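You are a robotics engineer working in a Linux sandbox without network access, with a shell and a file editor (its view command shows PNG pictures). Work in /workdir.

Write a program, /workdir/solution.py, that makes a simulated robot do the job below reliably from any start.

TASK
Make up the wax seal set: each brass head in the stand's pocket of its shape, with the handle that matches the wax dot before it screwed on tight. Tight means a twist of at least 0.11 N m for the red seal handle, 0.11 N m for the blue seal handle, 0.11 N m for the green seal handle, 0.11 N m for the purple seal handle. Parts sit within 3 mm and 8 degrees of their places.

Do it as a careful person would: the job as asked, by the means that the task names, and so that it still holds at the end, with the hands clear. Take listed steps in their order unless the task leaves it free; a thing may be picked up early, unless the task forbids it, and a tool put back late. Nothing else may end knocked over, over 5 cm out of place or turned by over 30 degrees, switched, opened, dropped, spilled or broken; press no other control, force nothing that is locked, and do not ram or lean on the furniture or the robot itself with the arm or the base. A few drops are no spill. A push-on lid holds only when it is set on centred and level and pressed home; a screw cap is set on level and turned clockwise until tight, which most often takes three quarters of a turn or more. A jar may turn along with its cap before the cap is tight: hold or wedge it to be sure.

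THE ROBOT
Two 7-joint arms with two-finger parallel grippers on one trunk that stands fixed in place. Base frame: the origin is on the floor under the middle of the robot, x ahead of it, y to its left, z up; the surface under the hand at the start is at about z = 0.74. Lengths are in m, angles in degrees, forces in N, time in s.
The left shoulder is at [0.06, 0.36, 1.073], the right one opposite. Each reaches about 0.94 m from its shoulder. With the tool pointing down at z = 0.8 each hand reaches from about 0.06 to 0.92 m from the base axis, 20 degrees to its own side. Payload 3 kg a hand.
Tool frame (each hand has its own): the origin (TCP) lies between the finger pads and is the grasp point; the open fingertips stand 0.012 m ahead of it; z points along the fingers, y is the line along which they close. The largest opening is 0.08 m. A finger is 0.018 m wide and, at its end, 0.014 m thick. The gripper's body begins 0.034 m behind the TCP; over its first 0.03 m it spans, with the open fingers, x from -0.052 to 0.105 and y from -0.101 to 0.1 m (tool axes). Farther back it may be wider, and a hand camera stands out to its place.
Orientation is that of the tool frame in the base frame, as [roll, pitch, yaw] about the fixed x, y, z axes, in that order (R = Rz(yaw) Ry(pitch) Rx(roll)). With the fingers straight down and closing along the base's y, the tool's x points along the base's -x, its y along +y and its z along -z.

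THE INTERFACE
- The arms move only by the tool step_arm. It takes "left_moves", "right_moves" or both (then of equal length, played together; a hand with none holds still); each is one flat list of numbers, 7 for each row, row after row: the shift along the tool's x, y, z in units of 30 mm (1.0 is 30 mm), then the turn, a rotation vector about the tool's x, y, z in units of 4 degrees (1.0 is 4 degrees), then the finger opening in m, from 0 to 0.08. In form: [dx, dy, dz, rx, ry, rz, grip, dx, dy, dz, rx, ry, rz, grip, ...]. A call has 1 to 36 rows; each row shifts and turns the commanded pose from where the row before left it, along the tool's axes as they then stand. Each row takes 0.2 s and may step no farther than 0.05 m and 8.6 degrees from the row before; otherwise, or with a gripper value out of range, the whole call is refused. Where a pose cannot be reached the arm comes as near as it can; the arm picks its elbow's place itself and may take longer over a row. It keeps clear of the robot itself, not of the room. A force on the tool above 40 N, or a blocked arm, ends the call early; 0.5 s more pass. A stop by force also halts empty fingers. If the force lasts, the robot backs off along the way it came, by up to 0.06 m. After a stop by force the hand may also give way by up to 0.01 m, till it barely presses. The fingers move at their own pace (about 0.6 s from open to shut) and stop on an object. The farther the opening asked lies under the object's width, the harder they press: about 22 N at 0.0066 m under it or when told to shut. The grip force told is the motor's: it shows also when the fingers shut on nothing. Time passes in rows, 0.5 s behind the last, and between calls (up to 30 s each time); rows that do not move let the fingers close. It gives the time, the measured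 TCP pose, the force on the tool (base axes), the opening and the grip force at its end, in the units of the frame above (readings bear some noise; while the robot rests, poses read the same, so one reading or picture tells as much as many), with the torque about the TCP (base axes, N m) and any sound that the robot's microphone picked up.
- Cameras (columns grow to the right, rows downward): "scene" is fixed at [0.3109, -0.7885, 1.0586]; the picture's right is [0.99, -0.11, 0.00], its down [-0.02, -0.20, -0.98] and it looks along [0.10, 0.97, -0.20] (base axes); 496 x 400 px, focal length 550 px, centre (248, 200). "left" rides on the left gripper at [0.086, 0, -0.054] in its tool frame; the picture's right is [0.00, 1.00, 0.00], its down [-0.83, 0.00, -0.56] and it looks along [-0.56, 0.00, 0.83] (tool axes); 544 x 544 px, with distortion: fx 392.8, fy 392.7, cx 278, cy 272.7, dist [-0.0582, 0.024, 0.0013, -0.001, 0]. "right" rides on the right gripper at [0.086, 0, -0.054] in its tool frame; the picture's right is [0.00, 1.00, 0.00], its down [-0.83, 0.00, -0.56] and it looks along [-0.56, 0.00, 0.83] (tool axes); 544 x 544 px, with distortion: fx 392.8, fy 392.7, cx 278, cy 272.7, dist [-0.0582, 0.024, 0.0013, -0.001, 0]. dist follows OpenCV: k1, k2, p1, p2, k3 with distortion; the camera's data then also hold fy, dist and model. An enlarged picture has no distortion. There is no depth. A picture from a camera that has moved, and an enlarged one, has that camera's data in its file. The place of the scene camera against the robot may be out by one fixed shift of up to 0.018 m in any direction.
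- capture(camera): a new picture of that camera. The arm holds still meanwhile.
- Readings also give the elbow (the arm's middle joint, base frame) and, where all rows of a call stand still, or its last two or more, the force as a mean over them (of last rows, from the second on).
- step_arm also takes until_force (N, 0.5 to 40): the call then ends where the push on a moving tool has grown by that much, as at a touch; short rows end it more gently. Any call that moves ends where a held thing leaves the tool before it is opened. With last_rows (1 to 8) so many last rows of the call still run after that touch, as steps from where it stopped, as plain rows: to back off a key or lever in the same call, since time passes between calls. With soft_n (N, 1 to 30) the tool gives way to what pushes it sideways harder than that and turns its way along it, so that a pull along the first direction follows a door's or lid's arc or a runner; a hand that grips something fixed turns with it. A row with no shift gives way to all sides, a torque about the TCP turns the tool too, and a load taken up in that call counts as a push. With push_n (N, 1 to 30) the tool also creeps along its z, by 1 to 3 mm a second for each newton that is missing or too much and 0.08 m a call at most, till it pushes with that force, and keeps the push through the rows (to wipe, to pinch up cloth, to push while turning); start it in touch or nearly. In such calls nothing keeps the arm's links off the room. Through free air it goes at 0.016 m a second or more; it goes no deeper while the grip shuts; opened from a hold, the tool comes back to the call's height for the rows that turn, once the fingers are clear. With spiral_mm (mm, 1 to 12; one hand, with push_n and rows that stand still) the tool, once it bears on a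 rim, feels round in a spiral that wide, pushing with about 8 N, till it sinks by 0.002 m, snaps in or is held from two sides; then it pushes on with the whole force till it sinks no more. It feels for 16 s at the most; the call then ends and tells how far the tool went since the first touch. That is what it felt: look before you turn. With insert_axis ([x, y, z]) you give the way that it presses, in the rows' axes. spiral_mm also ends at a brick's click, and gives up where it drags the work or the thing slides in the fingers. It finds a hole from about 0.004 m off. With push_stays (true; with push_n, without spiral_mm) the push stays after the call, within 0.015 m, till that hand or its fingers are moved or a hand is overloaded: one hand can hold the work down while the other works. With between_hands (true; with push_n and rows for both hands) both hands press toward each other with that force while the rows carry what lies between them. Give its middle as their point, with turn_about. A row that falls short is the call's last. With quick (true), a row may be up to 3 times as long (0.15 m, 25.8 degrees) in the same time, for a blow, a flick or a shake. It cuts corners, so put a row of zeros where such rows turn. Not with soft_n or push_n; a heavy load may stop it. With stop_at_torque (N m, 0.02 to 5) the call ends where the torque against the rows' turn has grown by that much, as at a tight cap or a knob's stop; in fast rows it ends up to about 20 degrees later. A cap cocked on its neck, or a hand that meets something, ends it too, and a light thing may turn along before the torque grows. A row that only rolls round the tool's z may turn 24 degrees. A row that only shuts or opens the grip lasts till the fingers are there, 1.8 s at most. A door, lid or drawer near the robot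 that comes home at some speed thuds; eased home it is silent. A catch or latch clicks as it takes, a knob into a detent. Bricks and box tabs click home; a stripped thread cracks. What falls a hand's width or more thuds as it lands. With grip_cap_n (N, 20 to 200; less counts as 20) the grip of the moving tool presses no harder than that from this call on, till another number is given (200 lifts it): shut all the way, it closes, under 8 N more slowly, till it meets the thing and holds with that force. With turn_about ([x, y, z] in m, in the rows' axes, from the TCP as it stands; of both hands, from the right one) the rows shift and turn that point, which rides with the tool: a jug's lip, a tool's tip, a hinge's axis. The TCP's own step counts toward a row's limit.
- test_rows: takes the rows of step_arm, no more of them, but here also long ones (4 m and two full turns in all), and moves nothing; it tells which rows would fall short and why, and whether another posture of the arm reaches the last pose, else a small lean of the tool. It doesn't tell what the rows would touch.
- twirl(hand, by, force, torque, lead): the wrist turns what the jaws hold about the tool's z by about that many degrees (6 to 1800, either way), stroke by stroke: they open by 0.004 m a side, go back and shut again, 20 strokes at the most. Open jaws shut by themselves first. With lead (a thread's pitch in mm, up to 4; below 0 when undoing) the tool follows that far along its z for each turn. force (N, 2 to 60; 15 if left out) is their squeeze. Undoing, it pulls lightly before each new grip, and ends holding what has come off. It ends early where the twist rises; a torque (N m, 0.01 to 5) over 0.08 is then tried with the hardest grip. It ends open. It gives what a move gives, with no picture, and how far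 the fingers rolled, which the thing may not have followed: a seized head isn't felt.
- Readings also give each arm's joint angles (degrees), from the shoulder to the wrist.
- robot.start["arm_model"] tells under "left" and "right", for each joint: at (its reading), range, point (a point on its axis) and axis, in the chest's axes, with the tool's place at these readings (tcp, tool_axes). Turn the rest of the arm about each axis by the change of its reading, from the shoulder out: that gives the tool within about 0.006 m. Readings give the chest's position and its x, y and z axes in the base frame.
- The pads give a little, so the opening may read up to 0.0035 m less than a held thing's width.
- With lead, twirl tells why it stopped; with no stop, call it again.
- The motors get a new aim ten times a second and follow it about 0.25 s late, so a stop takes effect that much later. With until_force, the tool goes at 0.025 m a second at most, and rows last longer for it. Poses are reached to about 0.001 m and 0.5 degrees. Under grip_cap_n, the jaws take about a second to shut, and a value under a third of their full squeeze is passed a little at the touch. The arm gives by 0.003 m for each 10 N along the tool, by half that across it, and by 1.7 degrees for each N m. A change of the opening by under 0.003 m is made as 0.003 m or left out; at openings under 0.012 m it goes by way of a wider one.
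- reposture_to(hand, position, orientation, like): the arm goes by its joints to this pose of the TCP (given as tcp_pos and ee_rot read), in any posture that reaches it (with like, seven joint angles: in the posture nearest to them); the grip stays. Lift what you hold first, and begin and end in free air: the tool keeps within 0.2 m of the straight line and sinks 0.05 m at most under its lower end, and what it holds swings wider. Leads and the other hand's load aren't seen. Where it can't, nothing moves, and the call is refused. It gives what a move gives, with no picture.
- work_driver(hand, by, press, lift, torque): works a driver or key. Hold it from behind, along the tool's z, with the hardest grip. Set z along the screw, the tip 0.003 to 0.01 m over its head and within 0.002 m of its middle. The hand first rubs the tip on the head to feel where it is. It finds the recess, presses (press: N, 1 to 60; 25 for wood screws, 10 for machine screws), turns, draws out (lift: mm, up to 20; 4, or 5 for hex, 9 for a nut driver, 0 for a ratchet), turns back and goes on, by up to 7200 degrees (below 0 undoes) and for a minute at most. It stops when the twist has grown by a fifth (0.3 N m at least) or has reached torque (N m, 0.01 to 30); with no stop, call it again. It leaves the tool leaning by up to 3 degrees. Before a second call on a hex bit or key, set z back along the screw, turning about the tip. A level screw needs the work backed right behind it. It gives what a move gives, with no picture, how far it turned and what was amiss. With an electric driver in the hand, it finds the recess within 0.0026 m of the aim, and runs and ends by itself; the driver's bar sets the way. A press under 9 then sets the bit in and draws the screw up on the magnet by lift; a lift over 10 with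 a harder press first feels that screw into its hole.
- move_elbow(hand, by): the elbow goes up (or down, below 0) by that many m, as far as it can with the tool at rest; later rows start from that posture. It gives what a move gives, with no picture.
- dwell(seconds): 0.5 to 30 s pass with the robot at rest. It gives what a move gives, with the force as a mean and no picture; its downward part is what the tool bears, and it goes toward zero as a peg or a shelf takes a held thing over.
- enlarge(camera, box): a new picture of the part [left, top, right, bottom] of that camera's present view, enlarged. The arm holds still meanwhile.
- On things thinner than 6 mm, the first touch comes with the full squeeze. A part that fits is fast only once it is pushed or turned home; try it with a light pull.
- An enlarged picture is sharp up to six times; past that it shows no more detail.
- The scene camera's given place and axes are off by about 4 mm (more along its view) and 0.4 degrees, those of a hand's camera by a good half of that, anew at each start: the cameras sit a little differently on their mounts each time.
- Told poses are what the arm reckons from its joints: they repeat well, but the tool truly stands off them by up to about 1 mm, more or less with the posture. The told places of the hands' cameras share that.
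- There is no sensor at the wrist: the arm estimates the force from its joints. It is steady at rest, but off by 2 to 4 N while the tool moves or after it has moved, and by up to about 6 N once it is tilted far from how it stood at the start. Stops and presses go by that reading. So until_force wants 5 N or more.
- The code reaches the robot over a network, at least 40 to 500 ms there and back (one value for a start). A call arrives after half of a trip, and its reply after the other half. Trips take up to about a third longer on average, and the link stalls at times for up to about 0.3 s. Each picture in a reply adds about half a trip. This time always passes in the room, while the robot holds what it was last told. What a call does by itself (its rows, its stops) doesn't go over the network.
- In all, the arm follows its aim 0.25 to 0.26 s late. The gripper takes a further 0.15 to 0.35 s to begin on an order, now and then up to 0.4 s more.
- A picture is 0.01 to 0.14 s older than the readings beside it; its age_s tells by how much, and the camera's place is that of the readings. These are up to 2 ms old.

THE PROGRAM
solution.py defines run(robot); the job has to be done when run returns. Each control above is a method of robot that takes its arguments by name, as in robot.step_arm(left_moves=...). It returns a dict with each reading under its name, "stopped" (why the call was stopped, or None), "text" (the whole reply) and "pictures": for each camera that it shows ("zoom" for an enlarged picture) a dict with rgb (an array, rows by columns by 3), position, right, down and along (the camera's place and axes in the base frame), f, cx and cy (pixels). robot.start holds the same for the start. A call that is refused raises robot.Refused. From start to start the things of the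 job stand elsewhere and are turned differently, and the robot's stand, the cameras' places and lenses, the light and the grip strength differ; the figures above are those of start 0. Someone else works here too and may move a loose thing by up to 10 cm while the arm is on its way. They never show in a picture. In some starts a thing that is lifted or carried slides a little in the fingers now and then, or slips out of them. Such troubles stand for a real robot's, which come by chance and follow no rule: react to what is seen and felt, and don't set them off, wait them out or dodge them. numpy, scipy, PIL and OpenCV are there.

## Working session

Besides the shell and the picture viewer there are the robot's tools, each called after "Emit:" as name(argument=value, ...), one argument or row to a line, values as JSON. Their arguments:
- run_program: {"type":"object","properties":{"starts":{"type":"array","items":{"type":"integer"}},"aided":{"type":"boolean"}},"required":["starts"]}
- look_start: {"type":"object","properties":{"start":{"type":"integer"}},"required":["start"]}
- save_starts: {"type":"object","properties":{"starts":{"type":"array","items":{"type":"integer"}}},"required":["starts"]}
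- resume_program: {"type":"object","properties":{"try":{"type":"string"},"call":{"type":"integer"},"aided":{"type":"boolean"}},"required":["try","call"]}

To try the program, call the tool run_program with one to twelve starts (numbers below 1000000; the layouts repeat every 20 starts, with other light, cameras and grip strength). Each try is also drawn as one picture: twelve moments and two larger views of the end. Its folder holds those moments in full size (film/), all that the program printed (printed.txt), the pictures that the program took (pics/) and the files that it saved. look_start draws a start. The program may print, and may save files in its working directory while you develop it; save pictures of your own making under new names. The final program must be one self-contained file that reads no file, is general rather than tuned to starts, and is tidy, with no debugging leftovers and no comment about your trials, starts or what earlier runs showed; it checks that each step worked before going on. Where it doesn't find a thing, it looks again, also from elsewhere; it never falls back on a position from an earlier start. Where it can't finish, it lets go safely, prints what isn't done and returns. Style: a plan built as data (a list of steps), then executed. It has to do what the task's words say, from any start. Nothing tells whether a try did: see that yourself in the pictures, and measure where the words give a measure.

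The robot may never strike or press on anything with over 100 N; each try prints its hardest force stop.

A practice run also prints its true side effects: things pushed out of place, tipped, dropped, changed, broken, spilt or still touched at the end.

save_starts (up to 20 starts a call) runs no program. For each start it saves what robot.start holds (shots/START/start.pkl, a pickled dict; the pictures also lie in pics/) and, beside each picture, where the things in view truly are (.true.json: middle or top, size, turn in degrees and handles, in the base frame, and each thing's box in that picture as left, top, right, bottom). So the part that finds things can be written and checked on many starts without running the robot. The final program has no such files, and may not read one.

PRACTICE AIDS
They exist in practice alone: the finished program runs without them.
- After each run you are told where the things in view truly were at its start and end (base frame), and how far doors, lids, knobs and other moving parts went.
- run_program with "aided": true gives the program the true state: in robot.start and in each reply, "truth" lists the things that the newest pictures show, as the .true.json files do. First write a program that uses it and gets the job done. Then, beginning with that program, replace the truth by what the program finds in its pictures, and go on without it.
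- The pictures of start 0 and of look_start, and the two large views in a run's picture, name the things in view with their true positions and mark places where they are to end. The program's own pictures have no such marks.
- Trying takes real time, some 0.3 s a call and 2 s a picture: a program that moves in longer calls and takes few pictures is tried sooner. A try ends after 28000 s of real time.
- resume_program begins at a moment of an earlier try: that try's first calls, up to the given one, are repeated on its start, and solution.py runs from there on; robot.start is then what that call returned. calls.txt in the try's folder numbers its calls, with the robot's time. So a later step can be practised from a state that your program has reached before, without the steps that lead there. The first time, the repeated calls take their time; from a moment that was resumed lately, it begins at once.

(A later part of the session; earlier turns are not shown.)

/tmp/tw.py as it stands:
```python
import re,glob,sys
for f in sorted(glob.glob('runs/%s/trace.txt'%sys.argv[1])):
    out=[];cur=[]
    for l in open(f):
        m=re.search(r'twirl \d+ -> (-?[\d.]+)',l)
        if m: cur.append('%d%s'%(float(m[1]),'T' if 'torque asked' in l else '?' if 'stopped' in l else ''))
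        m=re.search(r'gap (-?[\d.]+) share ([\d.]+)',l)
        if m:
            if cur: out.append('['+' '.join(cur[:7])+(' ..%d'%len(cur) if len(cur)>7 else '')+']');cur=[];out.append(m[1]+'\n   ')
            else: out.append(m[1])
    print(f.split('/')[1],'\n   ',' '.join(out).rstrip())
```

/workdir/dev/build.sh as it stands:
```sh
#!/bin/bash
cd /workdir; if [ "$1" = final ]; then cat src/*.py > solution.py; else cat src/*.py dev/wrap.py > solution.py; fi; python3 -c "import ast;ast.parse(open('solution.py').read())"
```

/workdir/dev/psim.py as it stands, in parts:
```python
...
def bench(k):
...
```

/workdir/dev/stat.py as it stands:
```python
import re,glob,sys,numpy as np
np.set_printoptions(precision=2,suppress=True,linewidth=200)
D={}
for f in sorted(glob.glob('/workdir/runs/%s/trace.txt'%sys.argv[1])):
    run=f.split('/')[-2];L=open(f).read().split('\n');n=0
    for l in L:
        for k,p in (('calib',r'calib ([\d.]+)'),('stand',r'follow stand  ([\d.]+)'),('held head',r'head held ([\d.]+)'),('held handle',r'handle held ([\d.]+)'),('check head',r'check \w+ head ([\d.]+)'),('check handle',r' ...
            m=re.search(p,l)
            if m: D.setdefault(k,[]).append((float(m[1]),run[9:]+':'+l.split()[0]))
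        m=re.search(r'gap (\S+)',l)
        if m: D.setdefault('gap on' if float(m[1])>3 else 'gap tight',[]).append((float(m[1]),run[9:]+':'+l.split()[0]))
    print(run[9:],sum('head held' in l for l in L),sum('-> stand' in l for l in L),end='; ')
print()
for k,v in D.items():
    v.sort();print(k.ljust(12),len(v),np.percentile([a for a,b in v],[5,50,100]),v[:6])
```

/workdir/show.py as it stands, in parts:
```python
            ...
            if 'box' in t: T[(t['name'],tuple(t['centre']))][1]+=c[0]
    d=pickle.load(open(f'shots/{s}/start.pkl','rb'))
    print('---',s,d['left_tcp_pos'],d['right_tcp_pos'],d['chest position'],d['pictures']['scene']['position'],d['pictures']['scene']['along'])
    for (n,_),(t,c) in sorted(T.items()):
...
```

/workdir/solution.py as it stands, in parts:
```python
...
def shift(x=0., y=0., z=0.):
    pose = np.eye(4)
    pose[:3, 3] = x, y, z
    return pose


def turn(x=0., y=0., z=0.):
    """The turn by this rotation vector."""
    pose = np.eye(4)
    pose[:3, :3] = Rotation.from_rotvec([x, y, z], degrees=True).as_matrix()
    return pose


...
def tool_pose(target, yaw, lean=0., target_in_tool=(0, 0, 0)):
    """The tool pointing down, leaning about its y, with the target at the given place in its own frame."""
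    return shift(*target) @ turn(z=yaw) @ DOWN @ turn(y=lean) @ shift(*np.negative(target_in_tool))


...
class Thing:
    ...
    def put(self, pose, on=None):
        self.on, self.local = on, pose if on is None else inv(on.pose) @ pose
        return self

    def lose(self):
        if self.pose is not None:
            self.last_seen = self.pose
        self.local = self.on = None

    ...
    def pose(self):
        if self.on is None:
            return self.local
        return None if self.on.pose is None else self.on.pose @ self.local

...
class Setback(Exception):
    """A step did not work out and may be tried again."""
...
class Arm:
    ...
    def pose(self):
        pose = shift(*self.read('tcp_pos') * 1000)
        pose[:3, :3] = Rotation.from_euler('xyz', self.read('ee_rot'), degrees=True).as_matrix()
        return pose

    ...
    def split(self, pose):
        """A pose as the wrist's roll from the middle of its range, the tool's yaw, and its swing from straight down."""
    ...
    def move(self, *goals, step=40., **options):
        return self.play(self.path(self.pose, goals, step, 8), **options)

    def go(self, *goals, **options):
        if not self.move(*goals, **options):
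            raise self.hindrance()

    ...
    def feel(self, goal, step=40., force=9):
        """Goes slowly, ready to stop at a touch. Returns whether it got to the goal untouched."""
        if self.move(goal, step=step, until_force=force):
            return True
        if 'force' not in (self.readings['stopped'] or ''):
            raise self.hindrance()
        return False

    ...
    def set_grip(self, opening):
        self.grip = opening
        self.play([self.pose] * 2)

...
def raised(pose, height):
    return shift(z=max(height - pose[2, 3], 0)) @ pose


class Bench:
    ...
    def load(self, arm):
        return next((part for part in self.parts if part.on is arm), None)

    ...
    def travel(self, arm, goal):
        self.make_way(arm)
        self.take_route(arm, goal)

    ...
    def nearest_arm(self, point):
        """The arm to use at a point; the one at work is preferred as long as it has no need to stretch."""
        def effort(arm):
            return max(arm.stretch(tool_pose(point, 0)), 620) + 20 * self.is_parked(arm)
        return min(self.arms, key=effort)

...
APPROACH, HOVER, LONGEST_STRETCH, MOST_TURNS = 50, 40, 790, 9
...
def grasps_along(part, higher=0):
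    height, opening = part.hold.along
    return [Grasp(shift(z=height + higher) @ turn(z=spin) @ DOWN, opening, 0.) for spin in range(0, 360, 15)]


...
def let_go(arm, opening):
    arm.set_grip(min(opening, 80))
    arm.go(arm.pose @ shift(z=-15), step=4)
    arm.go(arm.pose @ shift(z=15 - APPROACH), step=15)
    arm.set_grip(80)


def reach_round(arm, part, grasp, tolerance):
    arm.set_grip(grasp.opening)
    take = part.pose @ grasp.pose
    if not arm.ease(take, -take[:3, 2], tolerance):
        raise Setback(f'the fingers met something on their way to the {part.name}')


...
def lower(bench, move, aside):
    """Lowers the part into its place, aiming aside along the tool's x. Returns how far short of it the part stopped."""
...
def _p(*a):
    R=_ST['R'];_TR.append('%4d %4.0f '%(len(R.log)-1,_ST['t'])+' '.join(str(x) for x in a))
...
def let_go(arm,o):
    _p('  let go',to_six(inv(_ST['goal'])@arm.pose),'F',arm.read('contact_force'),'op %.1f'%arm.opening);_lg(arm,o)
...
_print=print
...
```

```bash
cd /workdir; python3 dev/stat.py '021*'; for s in 40 44 48 50; do echo == $s; grep -n -B3 -A6 'Setback' runs/021_start$s/trace.txt | cut -c1-190; done
```

```text
40 5 4; 41 4 4; 42 4 4; 43 4 4; 44 4 4; 45 4 4; 46 4 4; 47 4 4; 48 4 6; 49 4 4; 50 4 5; 51 2 2; 
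calib        24 [0.92 0.97 0.99] [(0.91, '49:28'), (0.92, '44:27'), (0.93, '43:18'), (0.95, '40:18'), (0.95, '41:18'), (0.95, '43:27')]
insp handle  50 [0.89 0.93 0.96] [(0.86, '44:335'), (0.87, '44:40'), (0.88, '40:41'), (0.9, '40:341'), (0.9, '44:44'), (0.9, '47:45')]
insp head    74 [0.13 0.97 1.  ] [(0.11, '51:350'), (0.12, '51:227'), (0.12, '51:266'), (0.13, '51:298'), (0.13, '51:402'), (0.13, '51:418')]
check head   281 [0.88 0.95 1.  ] [(0.11, '50:164'), (0.79, '51:406'), (0.79, '51:422'), (0.8, '51:286'), (0.81, '47:165'), (0.81, '51:270')]
held head    47 [0.83 0.9  0.95] [(0.8, '40:113'), (0.83, '40:103'), (0.83, '44:135'), (0.84, '41:177'), (0.86, '45:78'), (0.87, '40:211')]
stand        269 [0.88 0.96 1.  ] [(0.82, '41:421'), (0.82, '44:90'), (0.83, '41:378'), (0.83, '45:472'), (0.84, '40:322'), (0.85, '41:391')]
check handle 46 [0.9  0.95 0.99] [(0.87, '46:246'), (0.89, '45:352'), (0.9, '46:357'), (0.91, '42:269'), (0.91, '47:194'), (0.91, '48:400')]
held handle  44 [0.9  0.92 0.96] [(0.88, '45:302'), (0.89, '44:354'), (0.9, '41:322'), (0.9, '50:285'), (0.91, '40:276'), (0.91, '45:245')]
mounted      132 [0.84 0.92 0.98] [(0.81, '49:403'), (0.83, '40:373'), (0.83, '42:240'), (0.83, '42:297'), (0.83, '45:261'), (0.83, '49:406')]
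gap on       88 [4.96 5.85 7.67] [(4.63, '44:376'), (4.66, '44:436'), (4.68, '49:341'), (4.9, '46:327'), (4.93, '48:492'), (5.01, '48:370')]
gap tight    44 [-2.68 -1.99 -0.69] [(-2.75, '44:460'), (-2.74, '49:368'), (-2.69, '48:335'), (-2.63, '43:367'), (-2.55, '47:249'), (-2.36, '44:247')]
== 40
87- 326  622   check red handle 0.96 [ 0.11 -0.46  0.    0.    0.   -1.29]  
88- 333  630   ease 6 [ 0.02  0.08 -0.3  -0.1  -0.3  -0.1 ]
89- 335  632 STOP stopped in row 6 (right hand): the held thing left the tool; the commanded pose is now the measured one
90: 335  632 Setback: the right hand stopped (the held thing left the tool).
91- 341  646 inspect [ 528. -244.  840.] 0.90 ('red handle', 'tilt 0.1 z 760.6', '')
92- 343  646 MOVE red handle right -> square head take [ 529. -244.  823.] roll 47 lean 0 s 485 put [504.  62. 858.] roll 65 lean 0 s 613 rest 0 g 0.0 op 38 cpu 0.3
93- 345  650   check red handle 0.98 [ 0.38  0.02 -0.    0.    0.   -1.25]  
94- 352  657   ease 6 [ 0.35 -0.18  0.3  -0.1   0.4   0.1 ]
95- 357  665   follow red handle held 0.94 [ 0.16  0.09 -0.7  -0.3   0.12  0.37] 
96- 357  665   follow stand  0.96 [ 0.09 -0.88  0.32 -0.15 -0.09 -0.05] 
== 44
99- 320  776   check green handle 0.95 [-0.19  0.26  0.    0.    0.    0.98]  
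100- 327  784   ease 6 [-0.37  0.16  0.    0.3  -0.1  -0.26]
101- 329  787 STOP stopped in row 6 (right hand): the held thing left the tool; the commanded pose is now the measured one
102: 329  787 Setback: the right hand stopped (the held thing left the tool).
103- 335  800 inspect [ 486. -303.  839.] 0.86 ('green handle', 'tilt 0.1 z 761.1', '')
104- 337  800 MOVE green handle right -> hexagon head take [ 487. -303.  823.] roll 6 lean 0 s 432 put [623. 169. 855.] roll -13 lean 4 s 783 rest 4 g 0.0 op 38 cpu 0.3
105- 339  803   check green handle 0.96 [-0.19  0.47  0.    0.    0.   -1.16]  
106- 349  813   ease 9 [-0.02  0.38  0.    0.    0.1  -0.15]
107- 354  821   follow green handle held 0.89 [ 0.38  0.19 -0.82  0.17  0.01 -0.75] 
108- 354  821   follow stand  0.96 [-0.98  0.89  0.53 -1.04  0.53 -0.21] 
== 48
12-  67  173   check oval head 0.98 [ 0.02 -0.33  0.    0.    0.    0.81]  
13-  77  184   ease 9 [-0.45 -0.36 -0.4   0.    0.1  -0.  ]
14-  80  190 STOP stopped in row 6 (right hand): the held thing left the tool; the commanded pose is now the measured one
15:  80  190 Setback: the right hand stopped (the held thing left the tool).
16-  86  202 inspect [ 595. -130.  818.] 0.89 ('oval head', 'tilt 90.4 z 759.6', '')
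17-  90  213 inspect [ 652. -112.  760.] 0.91 ('oval head', 'tilt 90.4 z 760.2', '')
18-  95  213 MOVE oval head right -> mat take [ 649. -113.  764.] roll 129 lean 10 s 682 put [533. 192. 770.] roll 123 lean 50 s 594 rest 30 g 1.0 op 41 cpu 0.5
19-  97  220   check oval head 0.96 [ 0.58  0.25 -0.31  0.12 -0.28  0.47]  
20- 104  228   ease 6 [-0.04 -0.53  0.06 -0.02 -0.2   0.09]
21- 109  240   let go [ -24.69 -325.49   -1.99    8.31   58.94  -22.71] F [ 2.2 -1.3  2.8] op 32.0
--
51- 231  394   check square head 0.95 [ 0.58 -0.56  0.    0.    0.    0.75]  
52- 238  403   ease 6 [-0.07 -0.2  -0.5  -0.1  -0.4  -0.17]
53- 240  406 STOP stopped in row 6 (left hand): the held thing left the tool; the commanded pose is now the measured one
54: 240  406 Setback: the left hand stopped (the held thing left the tool).
55- 246  418 inspect [688.  30. 799.] 0.99 ('square head', 'tilt 0.6 z 749.4', '')
56- 248  418 MOVE square head left -> stand take [688.  31. 778.] roll 44 lean 0 s 714 put [583.  21. 797.] roll 57 lean 0 s 627 rest 0 g 0.0 op 28 cpu 0.1
57- 250  422   check square head 0.95 [ 0.38 -0.58  0.    0.    0.    0.67]  
58- 257  431   ease 6 [-0.05 -0.15  0.6   0.1   0.    0.21]
59- 262  437   follow square head held 0.87 [-0.25 -0.04 -0.46 -0.18  0.02 -0.29] 
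60- 262  437   follow stand  0.93 [-0.33  0.04  0.03  0.02 -0.17 -0.04] 
== 50
37- 160  305   check heart head 0.90 [0.19 0.26 0.   0.   0.   0.01]  home
38- 162  305 MOVE square head left -> stand take [638. 306. 778.] roll 14 lean 0 s 587 put [605.  84. 797.] roll 56 lean 0 s 615 rest 0 g 0.0 op 28 cpu 0.1
39- 164  310   check square head 0.11 [0. 0. 0. 0. 0. 0.]  
40: 164  310 Setback: the square head is not where it was.
41- 170  322 inspect [638. 306. 764.] 0.98 ('square head', 'tilt 0.5 z 749.4', '')
42- 174  332 inspect [604. 348. 764.] 0.98 ('square head', 'tilt 0.7 z 749.3', '')
43- 176  332 MOVE square head left -> stand take [604. 348. 778.] roll 7 lean 0 s 551 put [605.  84. 797.] roll 56 lean 0 s 615 rest 0 g 0.0 op 28 cpu 0.1
44- 178  338   check square head 0.91 [-0.07 -0.19  0.    0.    0.    0.13]  
45- 185  348   ease 6 [-0.23  0.29  0.    0.2  -0.1   0.14]
46- 190  356   follow square head held 0.91 [-0.33  0.29 -0.52 -0.12 -0.36 -0.26] 
```

```bash
cd /workdir && python3 /tmp/tw.py '021*' | cut -c1-260; grep -c MOVE runs/021*/trace.txt | tr '\n' ' '; grep -h -E 'test|REFUSED' runs/021*/trace.txt | cut -c1-170 | head
```

```text
021_start40 
    5.69 6.20 [720 720 720 8T] -2.22
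    7.07 6.69 [720 720 720 3T] -1.21
    5.85 6.93 [720 720 672T 9T] -0.69
    6.03 6.92 [720 720 720 2T] -0.86
021_start41 
    5.72 5.50 [720 720 678T 9T] -1.74
    5.54 5.45 [720 720 672T 20T] -2.07
    5.57 5.19 [720 720 675T 9T] -1.78
    5.63 5.68 [720 720 675T 20T] -1.47
021_start42 
    7.17 6.92 [720 720 720 2T] -1.37
    7.00 6.56 [720 720 720 9T] -1.74
    6.80 6.61 [720 720 720 2T] -1.45
    7.36 5.62 [720 720 677T 2T] -1.83
021_start43 
    7.61 7.67 [720 720 720 2T] -1.26
    5.63 6.53 [720 720 720 12T] -1.94
    7.44 5.81 [720 720 720 12T] -2.63
    6.40 6.25 [720 720 720 18T] -2.13
021_start44 
    5.52 6.54 [720 720 720 2T] -2.36
    6.18 6.44 [720 720 720 18T] -2.12
    4.63 6.55 [720 720 720 2T] -1.89
    4.66 5.58 [720 720 720 17T] -2.75
021_start45 
    7.22 7.41 [720 720 680T 20T] -1.57
    5.54 6.53 [720 720 720 12T] -2.15
    5.64 7.22 [720 720 720 2T] -0.77
    5.59 7.04 [720 720 675T 20T] -1.94
021_start46 
    5.85 5.23 [720 720 720 2T] -2.08
    4.90 5.55 [720 720 720 2T] -2.12
    5.74 5.59 [720 720 675T 11T] -1.90
    5.88 5.62 [720 720 720 18T] -1.65
021_start47 
    6.38 6.06 [720 720 720 2T] -2.55
    5.21 5.03 [720 720 675T 2T] -2.31
    5.39 5.27 [720 720 679T 9T] -2.23
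    5.17 6.07 [720 720 681T 9T] -2.23
021_start48 
    6.15 5.78 [720 720 683T 9T] -2.69
    5.01 5.42 [720 720 671T 9T] -2.24
    5.61 5.65 [720 720 677T 9T] -2.02
    5.98 4.93 [720 720 720 2T] -2.15
021_start49 
    6.63 6.80 [720 720 672T 9T] -1.48
    6.35 5.99 [720 720 720 2T] -1.75
    4.68 5.45 [720 720 710T 2T] -2.74
    5.54 6.40 [720 720 710T 9T] -2.27
021_start50 
    6.72 5.83 [720 720 720 2T] -1.97
    5.78 6.27 [720 720 720 2T] -2.01
    5.92 5.53 [720 720 677T 12T] -2.19
    6.06 5.60 [720 720 720 12T] -1.59
021_start51 
    
runs/021_start40/trace.txt:11 runs/021_start41/trace.txt:8 runs/021_start42/trace.txt:8 runs/021_start43/trace.txt:8 runs/021_start44/trace.txt:9 runs/021_start45/trace.txt:9 runs/021_start46/trace.txt:9 runs/021_start47/trace.txt:8 runs/021_start48/trace.txt:11 runs/021_start49/trace.txt:8 runs/021_start50/trace.txt:9 runs/021_start51/trace.txt:7  171  279 test left hand would fall short: row 5, 6, 7 (row 5: the arm would meet the robot's body; short by 0.008 m and 7.0 degrees; another posture of th
```

```bash
cd /workdir && python3 - <<'E'
import pickle
tests={1200:'unwind',1320:'stand_head',1940:'stand_handle',1280:'rider',2120:'holder',1460:'stand_tight',1760:'rider_lying',1980:'wrong_pocket',1040:'on_stand',1300:'wrong_handle'}
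key={tuple(pickle.load(open(f'shots/{s}/start.pkl','rb'))['left_tcp_pos']):t for s,t in tests.items()}
open('dev/inject.py','w').write('''
# ---- fault injection
_KEY=%r
_run2=run
def run(robot):
    p=np.array(robot.start['left_tcp_pos']);_ST['test']=next((t for k,t in _KEY.items() if norm(p-k)<5e-4),None);_print('test',_ST['test']);_run2(robot)
_LIMIT=14
def _once(name,n):
    if _ST['test']!=name: return False
    _ST['k']=_ST.get('k',0)+1
    if _ST['k']==n: _p('INJECT',name)
    return _ST['k']==n
def _nudge(t,x,y,a): t.put(shift(x,y)@t.pose@turn(z=a))
_pick=pick
def pick(bench,move):
    if _once('holder',6):
        for t in [bench.holder]+[h for h in bench.handles.values() if h.on is None]: _nudge(t,20,-70,0)
    _pick(bench,move)
    if _once('unwind',2): move.arm.go(raised(move.arm.pose,1000),tool_pose((1000,move.arm.pose[1,3],1000),0))
    if _once('stand_head',3): _nudge(bench.stand,50,40,15)
    if _once('stand_handle',6): _nudge(bench.stand,70,-20,-10)
_tighten=tighten
def _aside(bench,handle,lean,up):
    arm=bench.nearest_arm(handle.middle);g=min(grasps_along(handle),key=lambda g:abs(arm.split(handle.pose@g.pose)[0])/100+((handle.pose@g.pose)[:3,0]@bench.stand.pose[:3,0])**2)
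    bench.travel(arm,handle.pose@g.pose@shift(z=-APPROACH));reach_round(arm,handle,g,.5);arm.set_grip(0);P=arm.pose
    arm.go(shift(z=20)@P,step=5);arm.go(shift(95,0,20)@P@turn(y=lean),step=10);arm.feel(shift(95,0,up-19)@P@turn(y=lean),step=3);let_go(arm,60)
def tighten(bench,handle):
    if _once('stand_tight',2): _nudge(bench.stand,30,-60,8)
    if _once('rider',2): _aside(bench,handle,0,0)
    if _once('rider_lying',2): _aside(bench,handle,35,-2)
    _tighten(bench,handle)
_sip=set_in_place
def set_in_place(bench,move):
    part,arm=move.part,move.arm
    for name,n,d,z in (('wrong_pocket',1,(55*(1 if part.seat[0,3]<0 else -1),0),9),('on_stand',2,(27*(1 if part.seat[0,3]<0 else -1),-32),10)):
        if _once(name,n):
            goal=shift(*bench.stand.pose[:3,:2]@d)@move.support.pose@move.seat@inv(part.local)
            bench.travel(arm,shift(z=HOVER)@goal);arm.feel(shift(z=z)@goal,step=4);part.lose();let_go(arm,28);raise Setback('injected')
    if _once('wrong_handle',5):
        other=[h for h in bench.heads.values() if h is not move.support][0];m=move._replace(support=other)
        bench.travel(arm,other.pose@shift(z=HOVER)@m.seat@inv(part.local));lower(bench,m,0);part.lose();let_go(arm,38);raise Setback('injected')
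    _sip(bench,move)
'''%key)
E
dev/build.sh && cat dev/inject.py >> solution.py && python3 -c "import solution"
```

```text
(no output)
```

Emit:
run_program(
  starts=[1200,1320,1940,1280,2120,1460,1760,1980,1040,1300,11,51],
  aided=true,
)

```text
start 1200: the program ran to its end; ended at 2233 s after 917 calls; force stops 0; side effects: ws hexagon on the floor; picture: runs/025_start1200/film.png
truly, at the start (base frame, m): wax seal stand middle [0.478, -0.016, 0.762], turned -102.0 degrees; square seal head middle [0.683, 0.167, 0.751], turned 61.0 degrees; heart seal head middle [0.451, 0.262, 0.764], turned -81.0 degrees; hexagon seal head middle [0.67, 0.046, 0.753], turned 81.0 degrees; oval seal head middle [0.615, 0.242, 0.764], turned 159.0 degrees; red seal handle middle [0.529, -0.243, 0.8], turned 174.0 degrees; blue seal handle middle [0.459, -0.301, 0.8], turned 174.0 degrees; green seal handle middle [0.523, -0.307, 0.8], turned 174.0 degrees; purple seal handle middle [0.466, -0.237, 0.8], turned 174.0 degrees; handle peg holder middle [0.494, -0.272, 0.76], turned -96.0 degrees; rubber stamp middle [0.691, -0.197, 0.753], turned -89.0 degrees; beige project mat middle [0.518, -0.038, 0.744], turned -96.0 degrees; rubber stamp middle [0.758, -0.133, 0.753], turned -95.0 degrees; envelope middle [0.697, -0.348, 0.741], turned -94.0 degrees; card scrap middle [0.724, 0.242, 0.741], turned -176.0 degrees; card blank middle [0.744, 0.039, 0.741], turned -92.0 degrees
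truly, at the end (base frame, m): wax seal stand middle [0.478, -0.016, 0.762], turned -102.0 degrees; square seal head middle [0.505, 0.062, 0.783], turned -13.0 degrees; heart seal head middle [0.494, 0.009, 0.783], turned -102.0 degrees; hexagon seal head middle [0.918, 0.332, 0.013], turned -78.0 degrees; oval seal head middle [0.472, -0.099, 0.783], turned 77.0 degrees; red seal handle middle [0.505, 0.062, 0.829], turned -123.0 degrees; blue seal handle middle [0.494, 0.009, 0.829], turned 161.0 degrees; green seal handle middle [0.523, -0.307, 0.8], turned 174.0 degrees; purple seal handle middle [0.472, -0.099, 0.829], turned 149.0 degrees; card base middle [0.673, -0.698, 0.741], turned -93.0 degrees; powdered card middle [0.689, -0.529, 0.741], turned -98.0 degrees; paste pot middle [0.803, -0.7, 0.751], turned -96.0 degrees; card blank middle [0.784, 0.557, 0.741], turned -94.0 degrees
truly, parts that move: die press cutting plate slides from 0 (shut) to 280 (open) mm: 0 at the start, 0 to 0 on the way, 0 at the end
test unwind
Setback: the left hand stopped (the held thing left the tool).
Setback: the left hand stopped (out of reach).
Setback: the left hand stopped (the held thing left the tool).
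Setback: the hexagon head is nowhere to be seen.
Setback: the hexagon head is nowhere to be seen.
Setback: the hexagon head is nowhere to be seen.
Setback: the left hand stopped (out of reach).
Setback: the hexagon head is nowhere to be seen.
Setback: the hexagon head is nowhere to be seen.
Setback: the hexagon head is nowhere to be seen.
Setback: the hexagon head is nowhere to be seen.
Setback: the hexagon head is nowhere to be seen.
Setback: the hexagon head is nowhere to be seen.
Setback: the hexagon head is nowhere to be seen.
Not done: the hexagon head in its pocket; the green handle on the hexagon head; the green handle tight.
t 2232.9 calls 918

start 1320: the program ran to its end; ended at 1409 s after 531 calls; force stops 0; side effects: none; picture: runs/025_start1320/film.png
truly, at the start (base frame, m): wax seal stand middle [0.478, -0.016, 0.762], turned -102.0 degrees; square seal head middle [0.682, 0.167, 0.751], turned 61.0 degrees; heart seal head middle [0.451, 0.262, 0.764], turned -81.0 degrees; hexagon seal head middle [0.67, 0.046, 0.753], turned 81.0 degrees; oval seal head middle [0.615, 0.243, 0.764], turned 159.0 degrees; red seal handle middle [0.53, -0.243, 0.8], turned 174.0 degrees; blue seal handle middle [0.459, -0.301, 0.8], turned 174.0 degrees; green seal handle middle [0.523, -0.307, 0.8], turned 174.0 degrees; purple seal handle middle [0.466, -0.237, 0.8], turned 174.0 degrees; handle peg holder middle [0.494, -0.272, 0.76], turned -96.0 degrees; beige project mat middle [0.518, -0.038, 0.744], turned -96.0 degrees; rubber stamp middle [0.691, -0.197, 0.753], turned -89.0 degrees; card scrap middle [0.724, 0.242, 0.741], turned -176.0 degrees; rubber stamp middle [0.758, -0.133, 0.753], turned -95.0 degrees; card blank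 middle [0.744, 0.039, 0.741], turned -92.0 degrees; ink cube middle [0.835, 0.251, 0.755], turned -106.0 degrees
truly, at the end (base frame, m): wax seal stand middle [0.478, -0.016, 0.762], turned -102.0 degrees; square seal head middle [0.506, 0.062, 0.783], turned 79.0 degrees; heart seal head middle [0.494, 0.009, 0.783], turned -103.0 degrees; hexagon seal head middle [0.483, -0.045, 0.783], turned -165.0 degrees; oval seal head middle [0.472, -0.099, 0.783], turned 77.0 degrees; red seal handle middle [0.506, 0.062, 0.829], turned -122.0 degrees; blue seal handle middle [0.495, 0.009, 0.829], turned 163.0 degrees; green seal handle middle [0.483, -0.045, 0.829], turned 160.0 degrees; purple seal handle middle [0.472, -0.099, 0.829], turned 147.0 degrees; card base middle [0.673, -0.698, 0.741], turned -93.0 degrees; powdered card middle [0.689, -0.528, 0.741], turned -98.0 degrees; paste pot middle [0.804, -0.7, 0.751], turned -96.0 degrees; card blank middle [0.784, 0.558, 0.741], turned -94.0 degrees
test stand_head
Setback: the stand is not where it was.
The seal set is made up.
t 1409.5 calls 532

start 1940: the program ran to its end; ended at 1405 s after 538 calls; force stops 0; side effects: none; picture: runs/025_start1940/film.png
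truly, at the start (base frame, m): wax seal stand middle [0.478, -0.016, 0.762], turned -102.0 degrees; square seal head middle [0.683, 0.167, 0.751], turned 61.0 degrees; heart seal head middle [0.451, 0.262, 0.764], turned -81.0 degrees; hexagon seal head middle [0.67, 0.046, 0.753], turned 81.0 degrees; oval seal head middle [0.615, 0.242, 0.764], turned 159.0 degrees; red seal handle middle [0.529, -0.243, 0.8], turned 174.0 degrees; blue seal handle middle [0.459, -0.301, 0.8], turned 174.0 degrees; green seal handle middle [0.523, -0.307, 0.8], turned 174.0 degrees; purple seal handle middle [0.466, -0.237, 0.8], turned 174.0 degrees; handle peg holder middle [0.494, -0.272, 0.76], turned -96.0 degrees; card scrap middle [0.724, 0.242, 0.741], turned -176.0 degrees; rubber stamp middle [0.691, -0.197, 0.753], turned -89.0 degrees; envelope middle [0.697, -0.348, 0.741], turned -94.0 degrees; card blank middle [0.769, 0.398, 0.741], turned -97.0 degrees; ink cube middle [0.835, 0.251, 0.755], turned -106.0 degrees; beige project mat middle [0.518, -0.038, 0.744], turned -96.0 degrees
truly, at the end (base frame, m): wax seal stand middle [0.478, -0.016, 0.762], turned -102.0 degrees; square seal head middle [0.506, 0.062, 0.783], turned 78.0 degrees; heart seal head middle [0.493, 0.009, 0.783], turned -101.0 degrees; hexagon seal head middle [0.483, -0.046, 0.783], turned -162.0 degrees; oval seal head middle [0.471, -0.099, 0.783], turned -102.0 degrees; red seal handle middle [0.506, 0.062, 0.829], turned -119.0 degrees; blue seal handle middle [0.494, 0.009, 0.829], turned 164.0 degrees; green seal handle middle [0.483, -0.046, 0.829], turned 157.0 degrees; purple seal handle middle [0.471, -0.099, 0.829], turned 129.0 degrees; card base middle [0.673, -0.698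, 0.741], turned -93.0 degrees; powdered card middle [0.689, -0.529, 0.741], turned -98.0 degrees; paste pot middle [0.803, -0.7, 0.751], turned -96.0 degrees; card blank middle [0.784, 0.557, 0.741], turned -94.0 degrees
test stand_handle
Setback: the stand is not where it was.
The seal set is made up.
t 1405.4 calls 539

start 1280: the program ran to its end; ended at 1569 s after 677 calls; force stops 0; side effects: none; picture: runs/025_start1280/film.png
truly, at the start (base frame, m): wax seal stand middle [0.478, -0.016, 0.762], turned -102.0 degrees; square seal head middle [0.683, 0.167, 0.751], turned 61.0 degrees; heart seal head middle [0.451, 0.262, 0.764], turned -81.0 degrees; hexagon seal head middle [0.67, 0.046, 0.753], turned 81.0 degrees; oval seal head middle [0.615, 0.242, 0.764], turned 159.0 degrees; red seal handle middle [0.529, -0.243, 0.8], turned 174.0 degrees; blue seal handle middle [0.459, -0.301, 0.8], turned 174.0 degrees; green seal handle middle [0.523, -0.307, 0.8], turned 174.0 degrees; purple seal handle middle [0.466, -0.237, 0.8], turned 174.0 degrees; card scrap middle [0.724, 0.242, 0.741], turned -176.0 degrees; handle peg holder middle [0.494, -0.272, 0.76], turned -96.0 degrees; rubber stamp middle [0.691, -0.197, 0.753], turned -89.0 degrees; card blank middle [0.744, 0.039, 0.741], turned -92.0 degrees; ink cube middle [0.835, 0.251, 0.755], turned -106.0 degrees; beige project mat middle [0.518, -0.038, 0.744], turned -96.0 degrees; card blank middle [0.769, 0.398, 0.741], turned -97.0 degrees
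truly, at the end (base frame, m): wax seal stand middle [0.479, -0.016, 0.762], turned -102.0 degrees; square seal head middle [0.506, 0.062, 0.783], turned 78.0 degrees; heart seal head middle [0.494, 0.009, 0.783], turned -104.0 degrees; hexagon seal head middle [0.484, -0.046, 0.783], turned -103.0 degrees; oval seal head middle [0.473, -0.1, 0.783], turned 78.0 degrees; red seal handle middle [0.506, 0.062, 0.829], turned -123.0 degrees; blue seal handle middle [0.495, 0.008, 0.829], turned 158.0 degrees; green seal handle middle [0.484, -0.046, 0.829], turned 168.0 degrees; purple seal handle middle [0.473, -0.1, 0.829], turned 145.0 degrees; card base middle [0.673, -0.698, 0.741], turned -93.0 degrees; powdered card middle [0.689, -0.529, 0.741], turned -98.0 degrees; paste pot middle [0.803, -0.7, 0.751], turned -96.0 degrees; card blank middle [0.784, 0.557, 0.741], turned -94.0 degrees
test rider
Setback: the red handle is not where it was.
Setback: the square head is not where it was.
Setback: the fingers did not close on the square head.
Setback: the fingers did not close on the square head.
The seal set is made up.
t 1569.1 calls 678

start 2120: the program ran to its end; ended at 1539 s after 523 calls; force stops 0; side effects: none; picture: runs/025_start2120/film.png
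truly, at the start (base frame, m): wax seal stand middle [0.478, -0.016, 0.762], turned -102.0 degrees; square seal head middle [0.682, 0.167, 0.751], turned 61.0 degrees; heart seal head middle [0.451, 0.262, 0.764], turned -81.0 degrees; hexagon seal head middle [0.67, 0.046, 0.753], turned 81.0 degrees; oval seal head middle [0.615, 0.243, 0.764], turned 159.0 degrees; red seal handle middle [0.53, -0.243, 0.8], turned 174.0 degrees; blue seal handle middle [0.459, -0.301, 0.8], turned 174.0 degrees; green seal handle middle [0.523, -0.307, 0.8], turned 174.0 degrees; purple seal handle middle [0.466, -0.237, 0.8], turned 174.0 degrees; handle peg holder middle [0.494, -0.272, 0.76], turned -96.0 degrees; card scrap middle [0.724, 0.242, 0.741], turned -176.0 degrees; beige project mat middle [0.518, -0.038, 0.744], turned -96.0 degrees; card blank middle [0.744, 0.039, 0.741], turned -92.0 degrees; rubber stamp middle [0.691, -0.197, 0.753], turned -89.0 degrees; ink cube middle [0.835, 0.251, 0.755], turned -106.0 degrees; envelope middle [0.697, -0.348, 0.741], turned -94.0 degrees
truly, at the end (base frame, m): wax seal stand middle [0.478, -0.016, 0.762], turned -102.0 degrees; square seal head middle [0.506, 0.062, 0.783], turned 79.0 degrees; heart seal head middle [0.493, 0.009, 0.783], turned -103.0 degrees; hexagon seal head middle [0.483, -0.045, 0.783], turned -103.0 degrees; oval seal head middle [0.472, -0.098, 0.783], turned 75.0 degrees; red seal handle middle [0.506, 0.062, 0.829], turned -121.0 degrees; blue seal handle middle [0.494, 0.009, 0.829], turned 160.0 degrees; green seal handle middle [0.483, -0.045, 0.829], turned 159.0 degrees; purple seal handle middle [0.472, -0.098, 0.829], turned 160.0 degrees; card base middle [0.673, -0.698,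 0.741], turned -93.0 degrees; powdered card middle [0.689, -0.528, 0.741], turned -98.0 degrees; paste pot middle [0.804, -0.7, 0.751], turned -96.0 degrees; card blank middle [0.784, 0.558, 0.741], turned -94.0 degrees
test holder
Setback: the purple handle is not where it was.
The seal set is made up.
t 1538.8 calls 524

start 1460: the program ran to its end; ended at 1467 s after 572 calls; force stops 0; side effects: none; picture: runs/025_start1460/film.png
truly, at the start (base frame, m): wax seal stand middle [0.478, -0.016, 0.762], turned -102.0 degrees; square seal head middle [0.682, 0.167, 0.751], turned 61.0 degrees; heart seal head middle [0.451, 0.262, 0.764], turned -81.0 degrees; hexagon seal head middle [0.67, 0.046, 0.753], turned 81.0 degrees; oval seal head middle [0.615, 0.243, 0.764], turned 159.0 degrees; red seal handle middle [0.53, -0.243, 0.8], turned 174.0 degrees; blue seal handle middle [0.459, -0.301, 0.8], turned 174.0 degrees; green seal handle middle [0.523, -0.307, 0.8], turned 174.0 degrees; purple seal handle middle [0.466, -0.237, 0.8], turned 174.0 degrees; handle peg holder middle [0.494, -0.272, 0.76], turned -96.0 degrees; beige project mat middle [0.518, -0.038, 0.744], turned -96.0 degrees; rubber stamp middle [0.691, -0.197, 0.753], turned -89.0 degrees; card scrap middle [0.724, 0.242, 0.741], turned -176.0 degrees; ink cube middle [0.835, 0.251, 0.755], turned -106.0 degrees; card blank middle [0.744, 0.039, 0.741], turned -92.0 degrees; rubber stamp middle [0.758, -0.133, 0.753], turned -95.0 degrees
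truly, at the end (base frame, m): wax seal stand middle [0.478, -0.016, 0.762], turned -102.0 degrees; square seal head middle [0.506, 0.062, 0.783], turned 78.0 degrees; heart seal head middle [0.494, 0.009, 0.783], turned -102.0 degrees; hexagon seal head middle [0.484, -0.046, 0.783], turned 77.0 degrees; oval seal head middle [0.472, -0.099, 0.783], turned 75.0 degrees; red seal handle middle [0.506, 0.062, 0.829], turned -124.0 degrees; blue seal handle middle [0.495, 0.009, 0.829], turned 166.0 degrees; green seal handle middle [0.484, -0.046, 0.829], turned 164.0 degrees; purple seal handle middle [0.472, -0.099, 0.829], turned 158.0 degrees; card base middle [0.673, -0.698, 0.741], turned -93.0 degrees; powdered card middle [0.689, -0.528, 0.741], turned -98.0 degrees; paste pot middle [0.804, -0.7, 0.751], turned -96.0 degrees; card blank middle [0.784, 0.558, 0.741], turned -94.0 degrees
test stand_tight
Setback: the left hand stopped (the held thing left the tool).
Setback: the left hand stopped (the held thing left the tool).
Setback: the left hand stopped (the held thing left the tool).
Setback: the left hand stopped (the held thing left the tool).
Setback: the stand is not where it was.
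The seal set is made up.
t 1467.3 calls 573

start 1760: the program ran to its end; ended at 1655 s after 653 calls; force stops 0; side effects: none; picture: runs/025_start1760/film.png
truly, at the start (base frame, m): wax seal stand middle [0.478, -0.016, 0.762], turned -102.0 degrees; square seal head middle [0.683, 0.167, 0.751], turned 61.0 degrees; heart seal head middle [0.451, 0.262, 0.764], turned -81.0 degrees; hexagon seal head middle [0.67, 0.046, 0.753], turned 81.0 degrees; oval seal head middle [0.615, 0.242, 0.764], turned 159.0 degrees; red seal handle middle [0.529, -0.243, 0.8], turned 174.0 degrees; blue seal handle middle [0.459, -0.301, 0.8], turned 174.0 degrees; green seal handle middle [0.523, -0.307, 0.8], turned 174.0 degrees; purple seal handle middle [0.466, -0.237, 0.8], turned 174.0 degrees; handle peg holder middle [0.494, -0.272, 0.76], turned -96.0 degrees; card scrap middle [0.724, 0.242, 0.741], turned -176.0 degrees; beige project mat middle [0.518, -0.038, 0.744], turned -96.0 degrees; ink cube middle [0.835, 0.251, 0.755], turned -106.0 degrees; card blank middle [0.769, 0.398, 0.741], turned -97.0 degrees; rubber stamp middle [0.691, -0.197, 0.753], turned -89.0 degrees; card blank middle [0.744, 0.039, 0.741], turned -92.0 degrees
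truly, at the end (base frame, m): wax seal stand middle [0.478, -0.016, 0.762], turned -102.0 degrees; square seal head middle [0.505, 0.063, 0.783], turned -11.0 degrees; heart seal head middle [0.493, 0.009, 0.783], turned -102.0 degrees; hexagon seal head middle [0.483, -0.045, 0.783], turned -105.0 degrees; oval seal head middle [0.471, -0.098, 0.783], turned 78.0 degrees; red seal handle middle [0.505, 0.063, 0.829], turned 145.0 degrees; blue seal handle middle [0.494, 0.009, 0.829], turned 157.0 degrees; green seal handle middle [0.483, -0.045, 0.829], turned 171.0 degrees; purple seal handle middle [0.471, -0.098, 0.829], turned 148.0 degrees; card base middle [0.673, -0.698, 0.741], turned -93.0 degrees; powdered card middle [0.689, -0.529, 0.741], turned -98.0 degrees; paste pot middle [0.803, -0.7, 0.751], turned -96.0 degrees; card blank middle [0.784, 0.557, 0.741], turned -94.0 degrees
test rider_lying
Setback: the red handle is not where it was.
Setback: the square head is not where it was.
The seal set is made up.
t 1654.6 calls 654

start 1980: the program ran to its end; ended at 1395 s after 578 calls; force stops 0; side effects: none; picture: runs/025_start1980/film.png
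truly, at the start (base frame, m): wax seal stand middle [0.478, -0.016, 0.762], turned -102.0 degrees; square seal head middle [0.683, 0.167, 0.751], turned 61.0 degrees; heart seal head middle [0.451, 0.262, 0.764], turned -81.0 degrees; hexagon seal head middle [0.67, 0.046, 0.753], turned 81.0 degrees; oval seal head middle [0.615, 0.242, 0.764], turned 159.0 degrees; red seal handle middle [0.529, -0.243, 0.8], turned 174.0 degrees; blue seal handle middle [0.459, -0.301, 0.8], turned 174.0 degrees; green seal handle middle [0.523, -0.307, 0.8], turned 174.0 degrees; purple seal handle middle [0.466, -0.237, 0.8], turned 174.0 degrees; rubber stamp middle [0.691, -0.197, 0.753], turned -89.0 degrees; handle peg holder middle [0.494, -0.272, 0.76], turned -96.0 degrees; envelope middle [0.697, -0.348, 0.741], turned -94.0 degrees; rubber stamp middle [0.758, -0.133, 0.753], turned -95.0 degrees; beige project mat middle [0.518, -0.038, 0.744], turned -96.0 degrees; card scrap middle [0.724, 0.242, 0.741], turned -176.0 degrees; open ink pad middle [0.872, -0.195, 0.747], turned -96.0 degrees
truly, at the end (base frame, m): wax seal stand middle [0.478, -0.016, 0.762], turned -102.0 degrees; square seal head middle [0.505, 0.062, 0.783], turned -14.0 degrees; heart seal head middle [0.493, 0.009, 0.783], turned -101.0 degrees; hexagon seal head middle [0.483, -0.045, 0.783], turned -104.0 degrees; oval seal head middle [0.471, -0.099, 0.783], turned 77.0 degrees; red seal handle middle [0.505, 0.062, 0.829], turned -125.0 degrees; blue seal handle middle [0.494, 0.009, 0.829], turned 162.0 degrees; green seal handle middle [0.483, -0.045, 0.829], turned 171.0 degrees; purple seal handle middle [0.471, -0.099, 0.829], turned 158.0 degrees; card base middle [0.673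, -0.698, 0.741], turned -93.0 degrees; powdered card middle [0.689, -0.529, 0.741], turned -98.0 degrees; paste pot middle [0.803, -0.7, 0.751], turned -96.0 degrees; card blank middle [0.784, 0.557, 0.741], turned -94.0 degrees
truly, parts that move: stamp platform lid turns from 0 (shut) to 168 (open) degrees: -0.8 at the start, -0.8 to -0.8 on the way, -0.8 at the end
test wrong_pocket
Setback: the left hand stopped (the held thing left the tool).
Setback: the square head is not where it was.
Setback: injected.
Setback: the left hand stopped (the held thing left the tool).
The seal set is made up.
t 1394.5 calls 579

start 1040: the program ran to its end; ended at 1494 s after 517 calls; force stops 0; side effects: none; picture: runs/025_start1040/film.png
truly, at the start (base frame, m): wax seal stand middle [0.478, -0.016, 0.762], turned -102.0 degrees; square seal head middle [0.683, 0.167, 0.751], turned 61.0 degrees; heart seal head middle [0.451, 0.262, 0.764], turned -81.0 degrees; hexagon seal head middle [0.67, 0.046, 0.753], turned 81.0 degrees; oval seal head middle [0.615, 0.242, 0.764], turned 159.0 degrees; red seal handle middle [0.529, -0.243, 0.8], turned 174.0 degrees; blue seal handle middle [0.459, -0.301, 0.8], turned 174.0 degrees; green seal handle middle [0.523, -0.307, 0.8], turned 174.0 degrees; purple seal handle middle [0.466, -0.237, 0.8], turned 174.0 degrees; handle peg holder middle [0.494, -0.272, 0.76], turned -96.0 degrees; rubber stamp middle [0.691, -0.197, 0.753], turned -89.0 degrees; beige project mat middle [0.518, -0.038, 0.744], turned -96.0 degrees; card scrap middle [0.724, 0.242, 0.741], turned -176.0 degrees; rubber stamp middle [0.758, -0.133, 0.753], turned -95.0 degrees; envelope middle [0.697, -0.348, 0.741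], turned -94.0 degrees; card blank middle [0.769, 0.398, 0.741], turned -97.0 degrees
truly, at the end (base frame, m): wax seal stand middle [0.478, -0.016, 0.762], turned -102.0 degrees; square seal head middle [0.506, 0.062, 0.783], turned 79.0 degrees; heart seal head middle [0.494, 0.009, 0.783], turned -101.0 degrees; hexagon seal head middle [0.483, -0.045, 0.783], turned -164.0 degrees; oval seal head middle [0.472, -0.1, 0.783], turned 77.0 degrees; red seal handle middle [0.506, 0.062, 0.829], turned -124.0 degrees; blue seal handle middle [0.495, 0.008, 0.829], turned 161.0 degrees; green seal handle middle [0.483, -0.045, 0.829], turned 158.0 degrees; purple seal handle middle [0.472, -0.1, 0.829], turned 147.0 degrees; card base middle [0.673, -0.698, 0.741], turned -93.0 degrees; powdered card middle [0.689, -0.529, 0.741], turned -98.0 degrees; paste pot middle [0.803, -0.7, 0.751], turned -96.0 degrees; card blank middle [0.784, 0.557, 0.741], turned -94.0 degrees
test on_stand
Setback: injected.
The seal set is made up.
t 1493.5 calls 518

start 1300: the program ran to its end; ended at 1329 s after 614 calls; force stops 0; side effects: ws oval handle is still touched; picture: runs/025_start1300/film.png
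truly, at the start (base frame, m): wax seal stand middle [0.478, -0.016, 0.762], turned -102.0 degrees; square seal head middle [0.682, 0.167, 0.751], turned 61.0 degrees; heart seal head middle [0.451, 0.262, 0.764], turned -81.0 degrees; hexagon seal head middle [0.67, 0.046, 0.753], turned 81.0 degrees; oval seal head middle [0.615, 0.243, 0.764], turned 159.0 degrees; red seal handle middle [0.53, -0.243, 0.8], turned 174.0 degrees; blue seal handle middle [0.459, -0.301, 0.8], turned 174.0 degrees; green seal handle middle [0.523, -0.307, 0.8], turned 174.0 degrees; purple seal handle middle [0.466, -0.237, 0.8], turned 174.0 degrees; handle peg holder middle [0.494, -0.272, 0.76], turned -96.0 degrees; envelope middle [0.697, -0.348, 0.741], turned -94.0 degrees; rubber stamp middle [0.691, -0.197, 0.753], turned -89.0 degrees; card scrap middle [0.724, 0.242, 0.741], turned -176.0 degrees; beige project mat middle [0.518, -0.038, 0.744], turned -96.0 degrees; powdered card middle [0.689, -0.528, 0.741], turned -98.0 degrees; rubber stamp middle [0.758, -0.133, 0.753], turned -95.0 degrees
truly, at the end (base frame, m): wax seal stand middle [0.478, -0.016, 0.762], turned -102.0 degrees; square seal head middle [0.473, -0.1, 0.822], turned 106.0 degrees; heart seal head middle [0.494, 0.009, 0.783], turned -101.0 degrees; hexagon seal head middle [0.483, -0.045, 0.783], turned -162.0 degrees; oval seal head middle [0.473, -0.099, 0.783], turned 77.0 degrees; red seal handle middle [0.49, 0.175, 0.788], turned -178.0 degrees; blue seal handle middle [0.495, 0.009, 0.829], turned 167.0 degrees; green seal handle middle [0.483, -0.045, 0.829], turned 163.0 degrees; purple seal handle middle [0.472, -0.099, 0.875], turned -171.0 degrees; beige project mat middle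 [0.518, -0.038, 0.744], turned -96.0 degrees; handle peg holder middle [0.494, -0.272, 0.76], turned -96.0 degrees; rubber stamp middle [0.691, -0.197, 0.753], turned -89.0 degrees; rubber stamp middle [0.758, -0.133, 0.753], turned -95.0 degrees; card base middle [0.673, -0.698, 0.741], turned -93.0 degrees; card blank middle [0.744, 0.039, 0.741], turned -92.0 degrees; powdered card middle [0.689, -0.528, 0.741], turned -98.0 degrees
test wrong_handle
Setback: injected.
Setback: the oval head is not where it was.
Setback: the square head is not where it was.
Setback: the fingers did not close on the square head.
Setback: no hand can get at the square head.
Setback: no hand can get at the square head.
Setback: no hand can get at the square head.
Setback: no hand can get at the square head.
Setback: no hand can get at the square head.
Setback: no hand can get at the square head.
Setback: no hand can get at the square head.
Setback: no hand can get at the square head.
Setback: no hand can get at the square head.
Setback: the oval head is not where it was.
Setback: the oval head is not where it was.
t 1328.1 calls 615

start 11: the program ran to its end; ended at 1377 s after 515 calls; force stops 0; side effects: none; picture: runs/025_start11/film.png
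truly, at the start (base frame, m): wax seal stand middle [0.684, 0.237, 0.762], turned -170.0 degrees; square seal head middle [0.781, 0.37, 0.758], turned -36.0 degrees; heart seal head middle [0.529, 0.043, 0.764], turned 157.0 degrees; hexagon seal head middle [0.765, 0.112, 0.759], turned -1.0 degrees; oval seal head middle [0.527, -0.017, 0.764], turned -106.0 degrees; red seal handle middle [0.655, -0.126, 0.8], turned 177.0 degrees; blue seal handle middle [0.588, -0.187, 0.8], turned 177.0 degrees; green seal handle middle [0.652, -0.19, 0.8], turned 177.0 degrees; purple seal handle middle [0.591, -0.123, 0.8], turned 177.0 degrees; handle peg holder middle [0.622, -0.157, 0.76], turned -93.0 degrees; beige project mat middle [0.633, 0.078, 0.744], turned -93.0 degrees; envelope middle [0.839, -0.259, 0.741], turned -91.0 degrees; rubber stamp middle [0.826, -0.108, 0.753], turned -87.0 degrees
truly, at the end (base frame, m): wax seal stand middle [0.683, 0.236, 0.762], turned -170.0 degrees; square seal head middle [0.767, 0.24, 0.783], turned -78.0 degrees; heart seal head middle [0.712, 0.231, 0.783], turned -170.0 degrees; hexagon seal head middle [0.658, 0.221, 0.783], turned -51.0 degrees; oval seal head middle [0.604, 0.21, 0.783], turned -171.0 degrees; red seal handle middle [0.767, 0.24, 0.829], turned 177.0 degrees; blue seal handle middle [0.712, 0.23, 0.829], turned 172.0 degrees; green seal handle middle [0.658, 0.221, 0.829], turned -152.0 degrees; purple seal handle middle [0.604, 0.21, 0.829], turned 167.0 degrees; card base middle [0.832, -0.609, 0.741], turned -90.0 degrees
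test None
The seal set is made up.
t 1377.2 calls 516

start 51: the program ran to its end; ended at 1430 s after 555 calls; force stops 0; side effects: none; picture: runs/025_start51/film.png
truly, at the start (base frame, m): wax seal stand middle [0.684, 0.237, 0.762], turned -170.0 degrees; square seal head middle [0.781, 0.37, 0.758], turned -36.0 degrees; heart seal head middle [0.529, 0.043, 0.764], turned 157.0 degrees; hexagon seal head middle [0.765, 0.112, 0.759], turned -1.0 degrees; oval seal head middle [0.527, -0.017, 0.764], turned -106.0 degrees; red seal handle middle [0.655, -0.126, 0.8], turned 177.0 degrees; blue seal handle middle [0.588, -0.187, 0.8], turned 177.0 degrees; green seal handle middle [0.652, -0.19, 0.8], turned 177.0 degrees; purple seal handle middle [0.591, -0.123, 0.8], turned 177.0 degrees; handle peg holder middle [0.622, -0.157, 0.76], turned -93.0 degrees; beige project mat middle [0.633, 0.078, 0.744], turned -93.0 degrees; card scrap middle [0.838, 0.332, 0.741], turned -173.0 degrees; rubber stamp middle [0.826, -0.108, 0.753], turned -87.0 degrees; card blank middle [0.868, 0.13, 0.741], turned -89.0 degrees
truly, at the end (base frame, m): wax seal stand middle [0.683, 0.236, 0.762], turned -170.0 degrees; square seal head middle [0.766, 0.24, 0.783], turned -78.0 degrees; heart seal head middle [0.712, 0.231, 0.783], turned -169.0 degrees; hexagon seal head middle [0.658, 0.22, 0.783], turned -52.0 degrees; oval seal head middle [0.604, 0.21, 0.783], turned -170.0 degrees; red seal handle middle [0.766, 0.24, 0.829], turned 176.0 degrees; blue seal handle middle [0.712, 0.23, 0.829], turned 180.0 degrees; green seal handle middle [0.658, 0.22, 0.829], turned -157.0 degrees; purple seal handle middle [0.604, 0.21, 0.829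], turned 170.0 degrees; card base middle [0.832, -0.609, 0.741], turned -90.0 degrees
test None
Setback: the left hand stopped (the held thing left the tool).
Setback: the left hand stopped (the held thing left the tool).
The seal set is made up.
t 1430.1 calls 556
```

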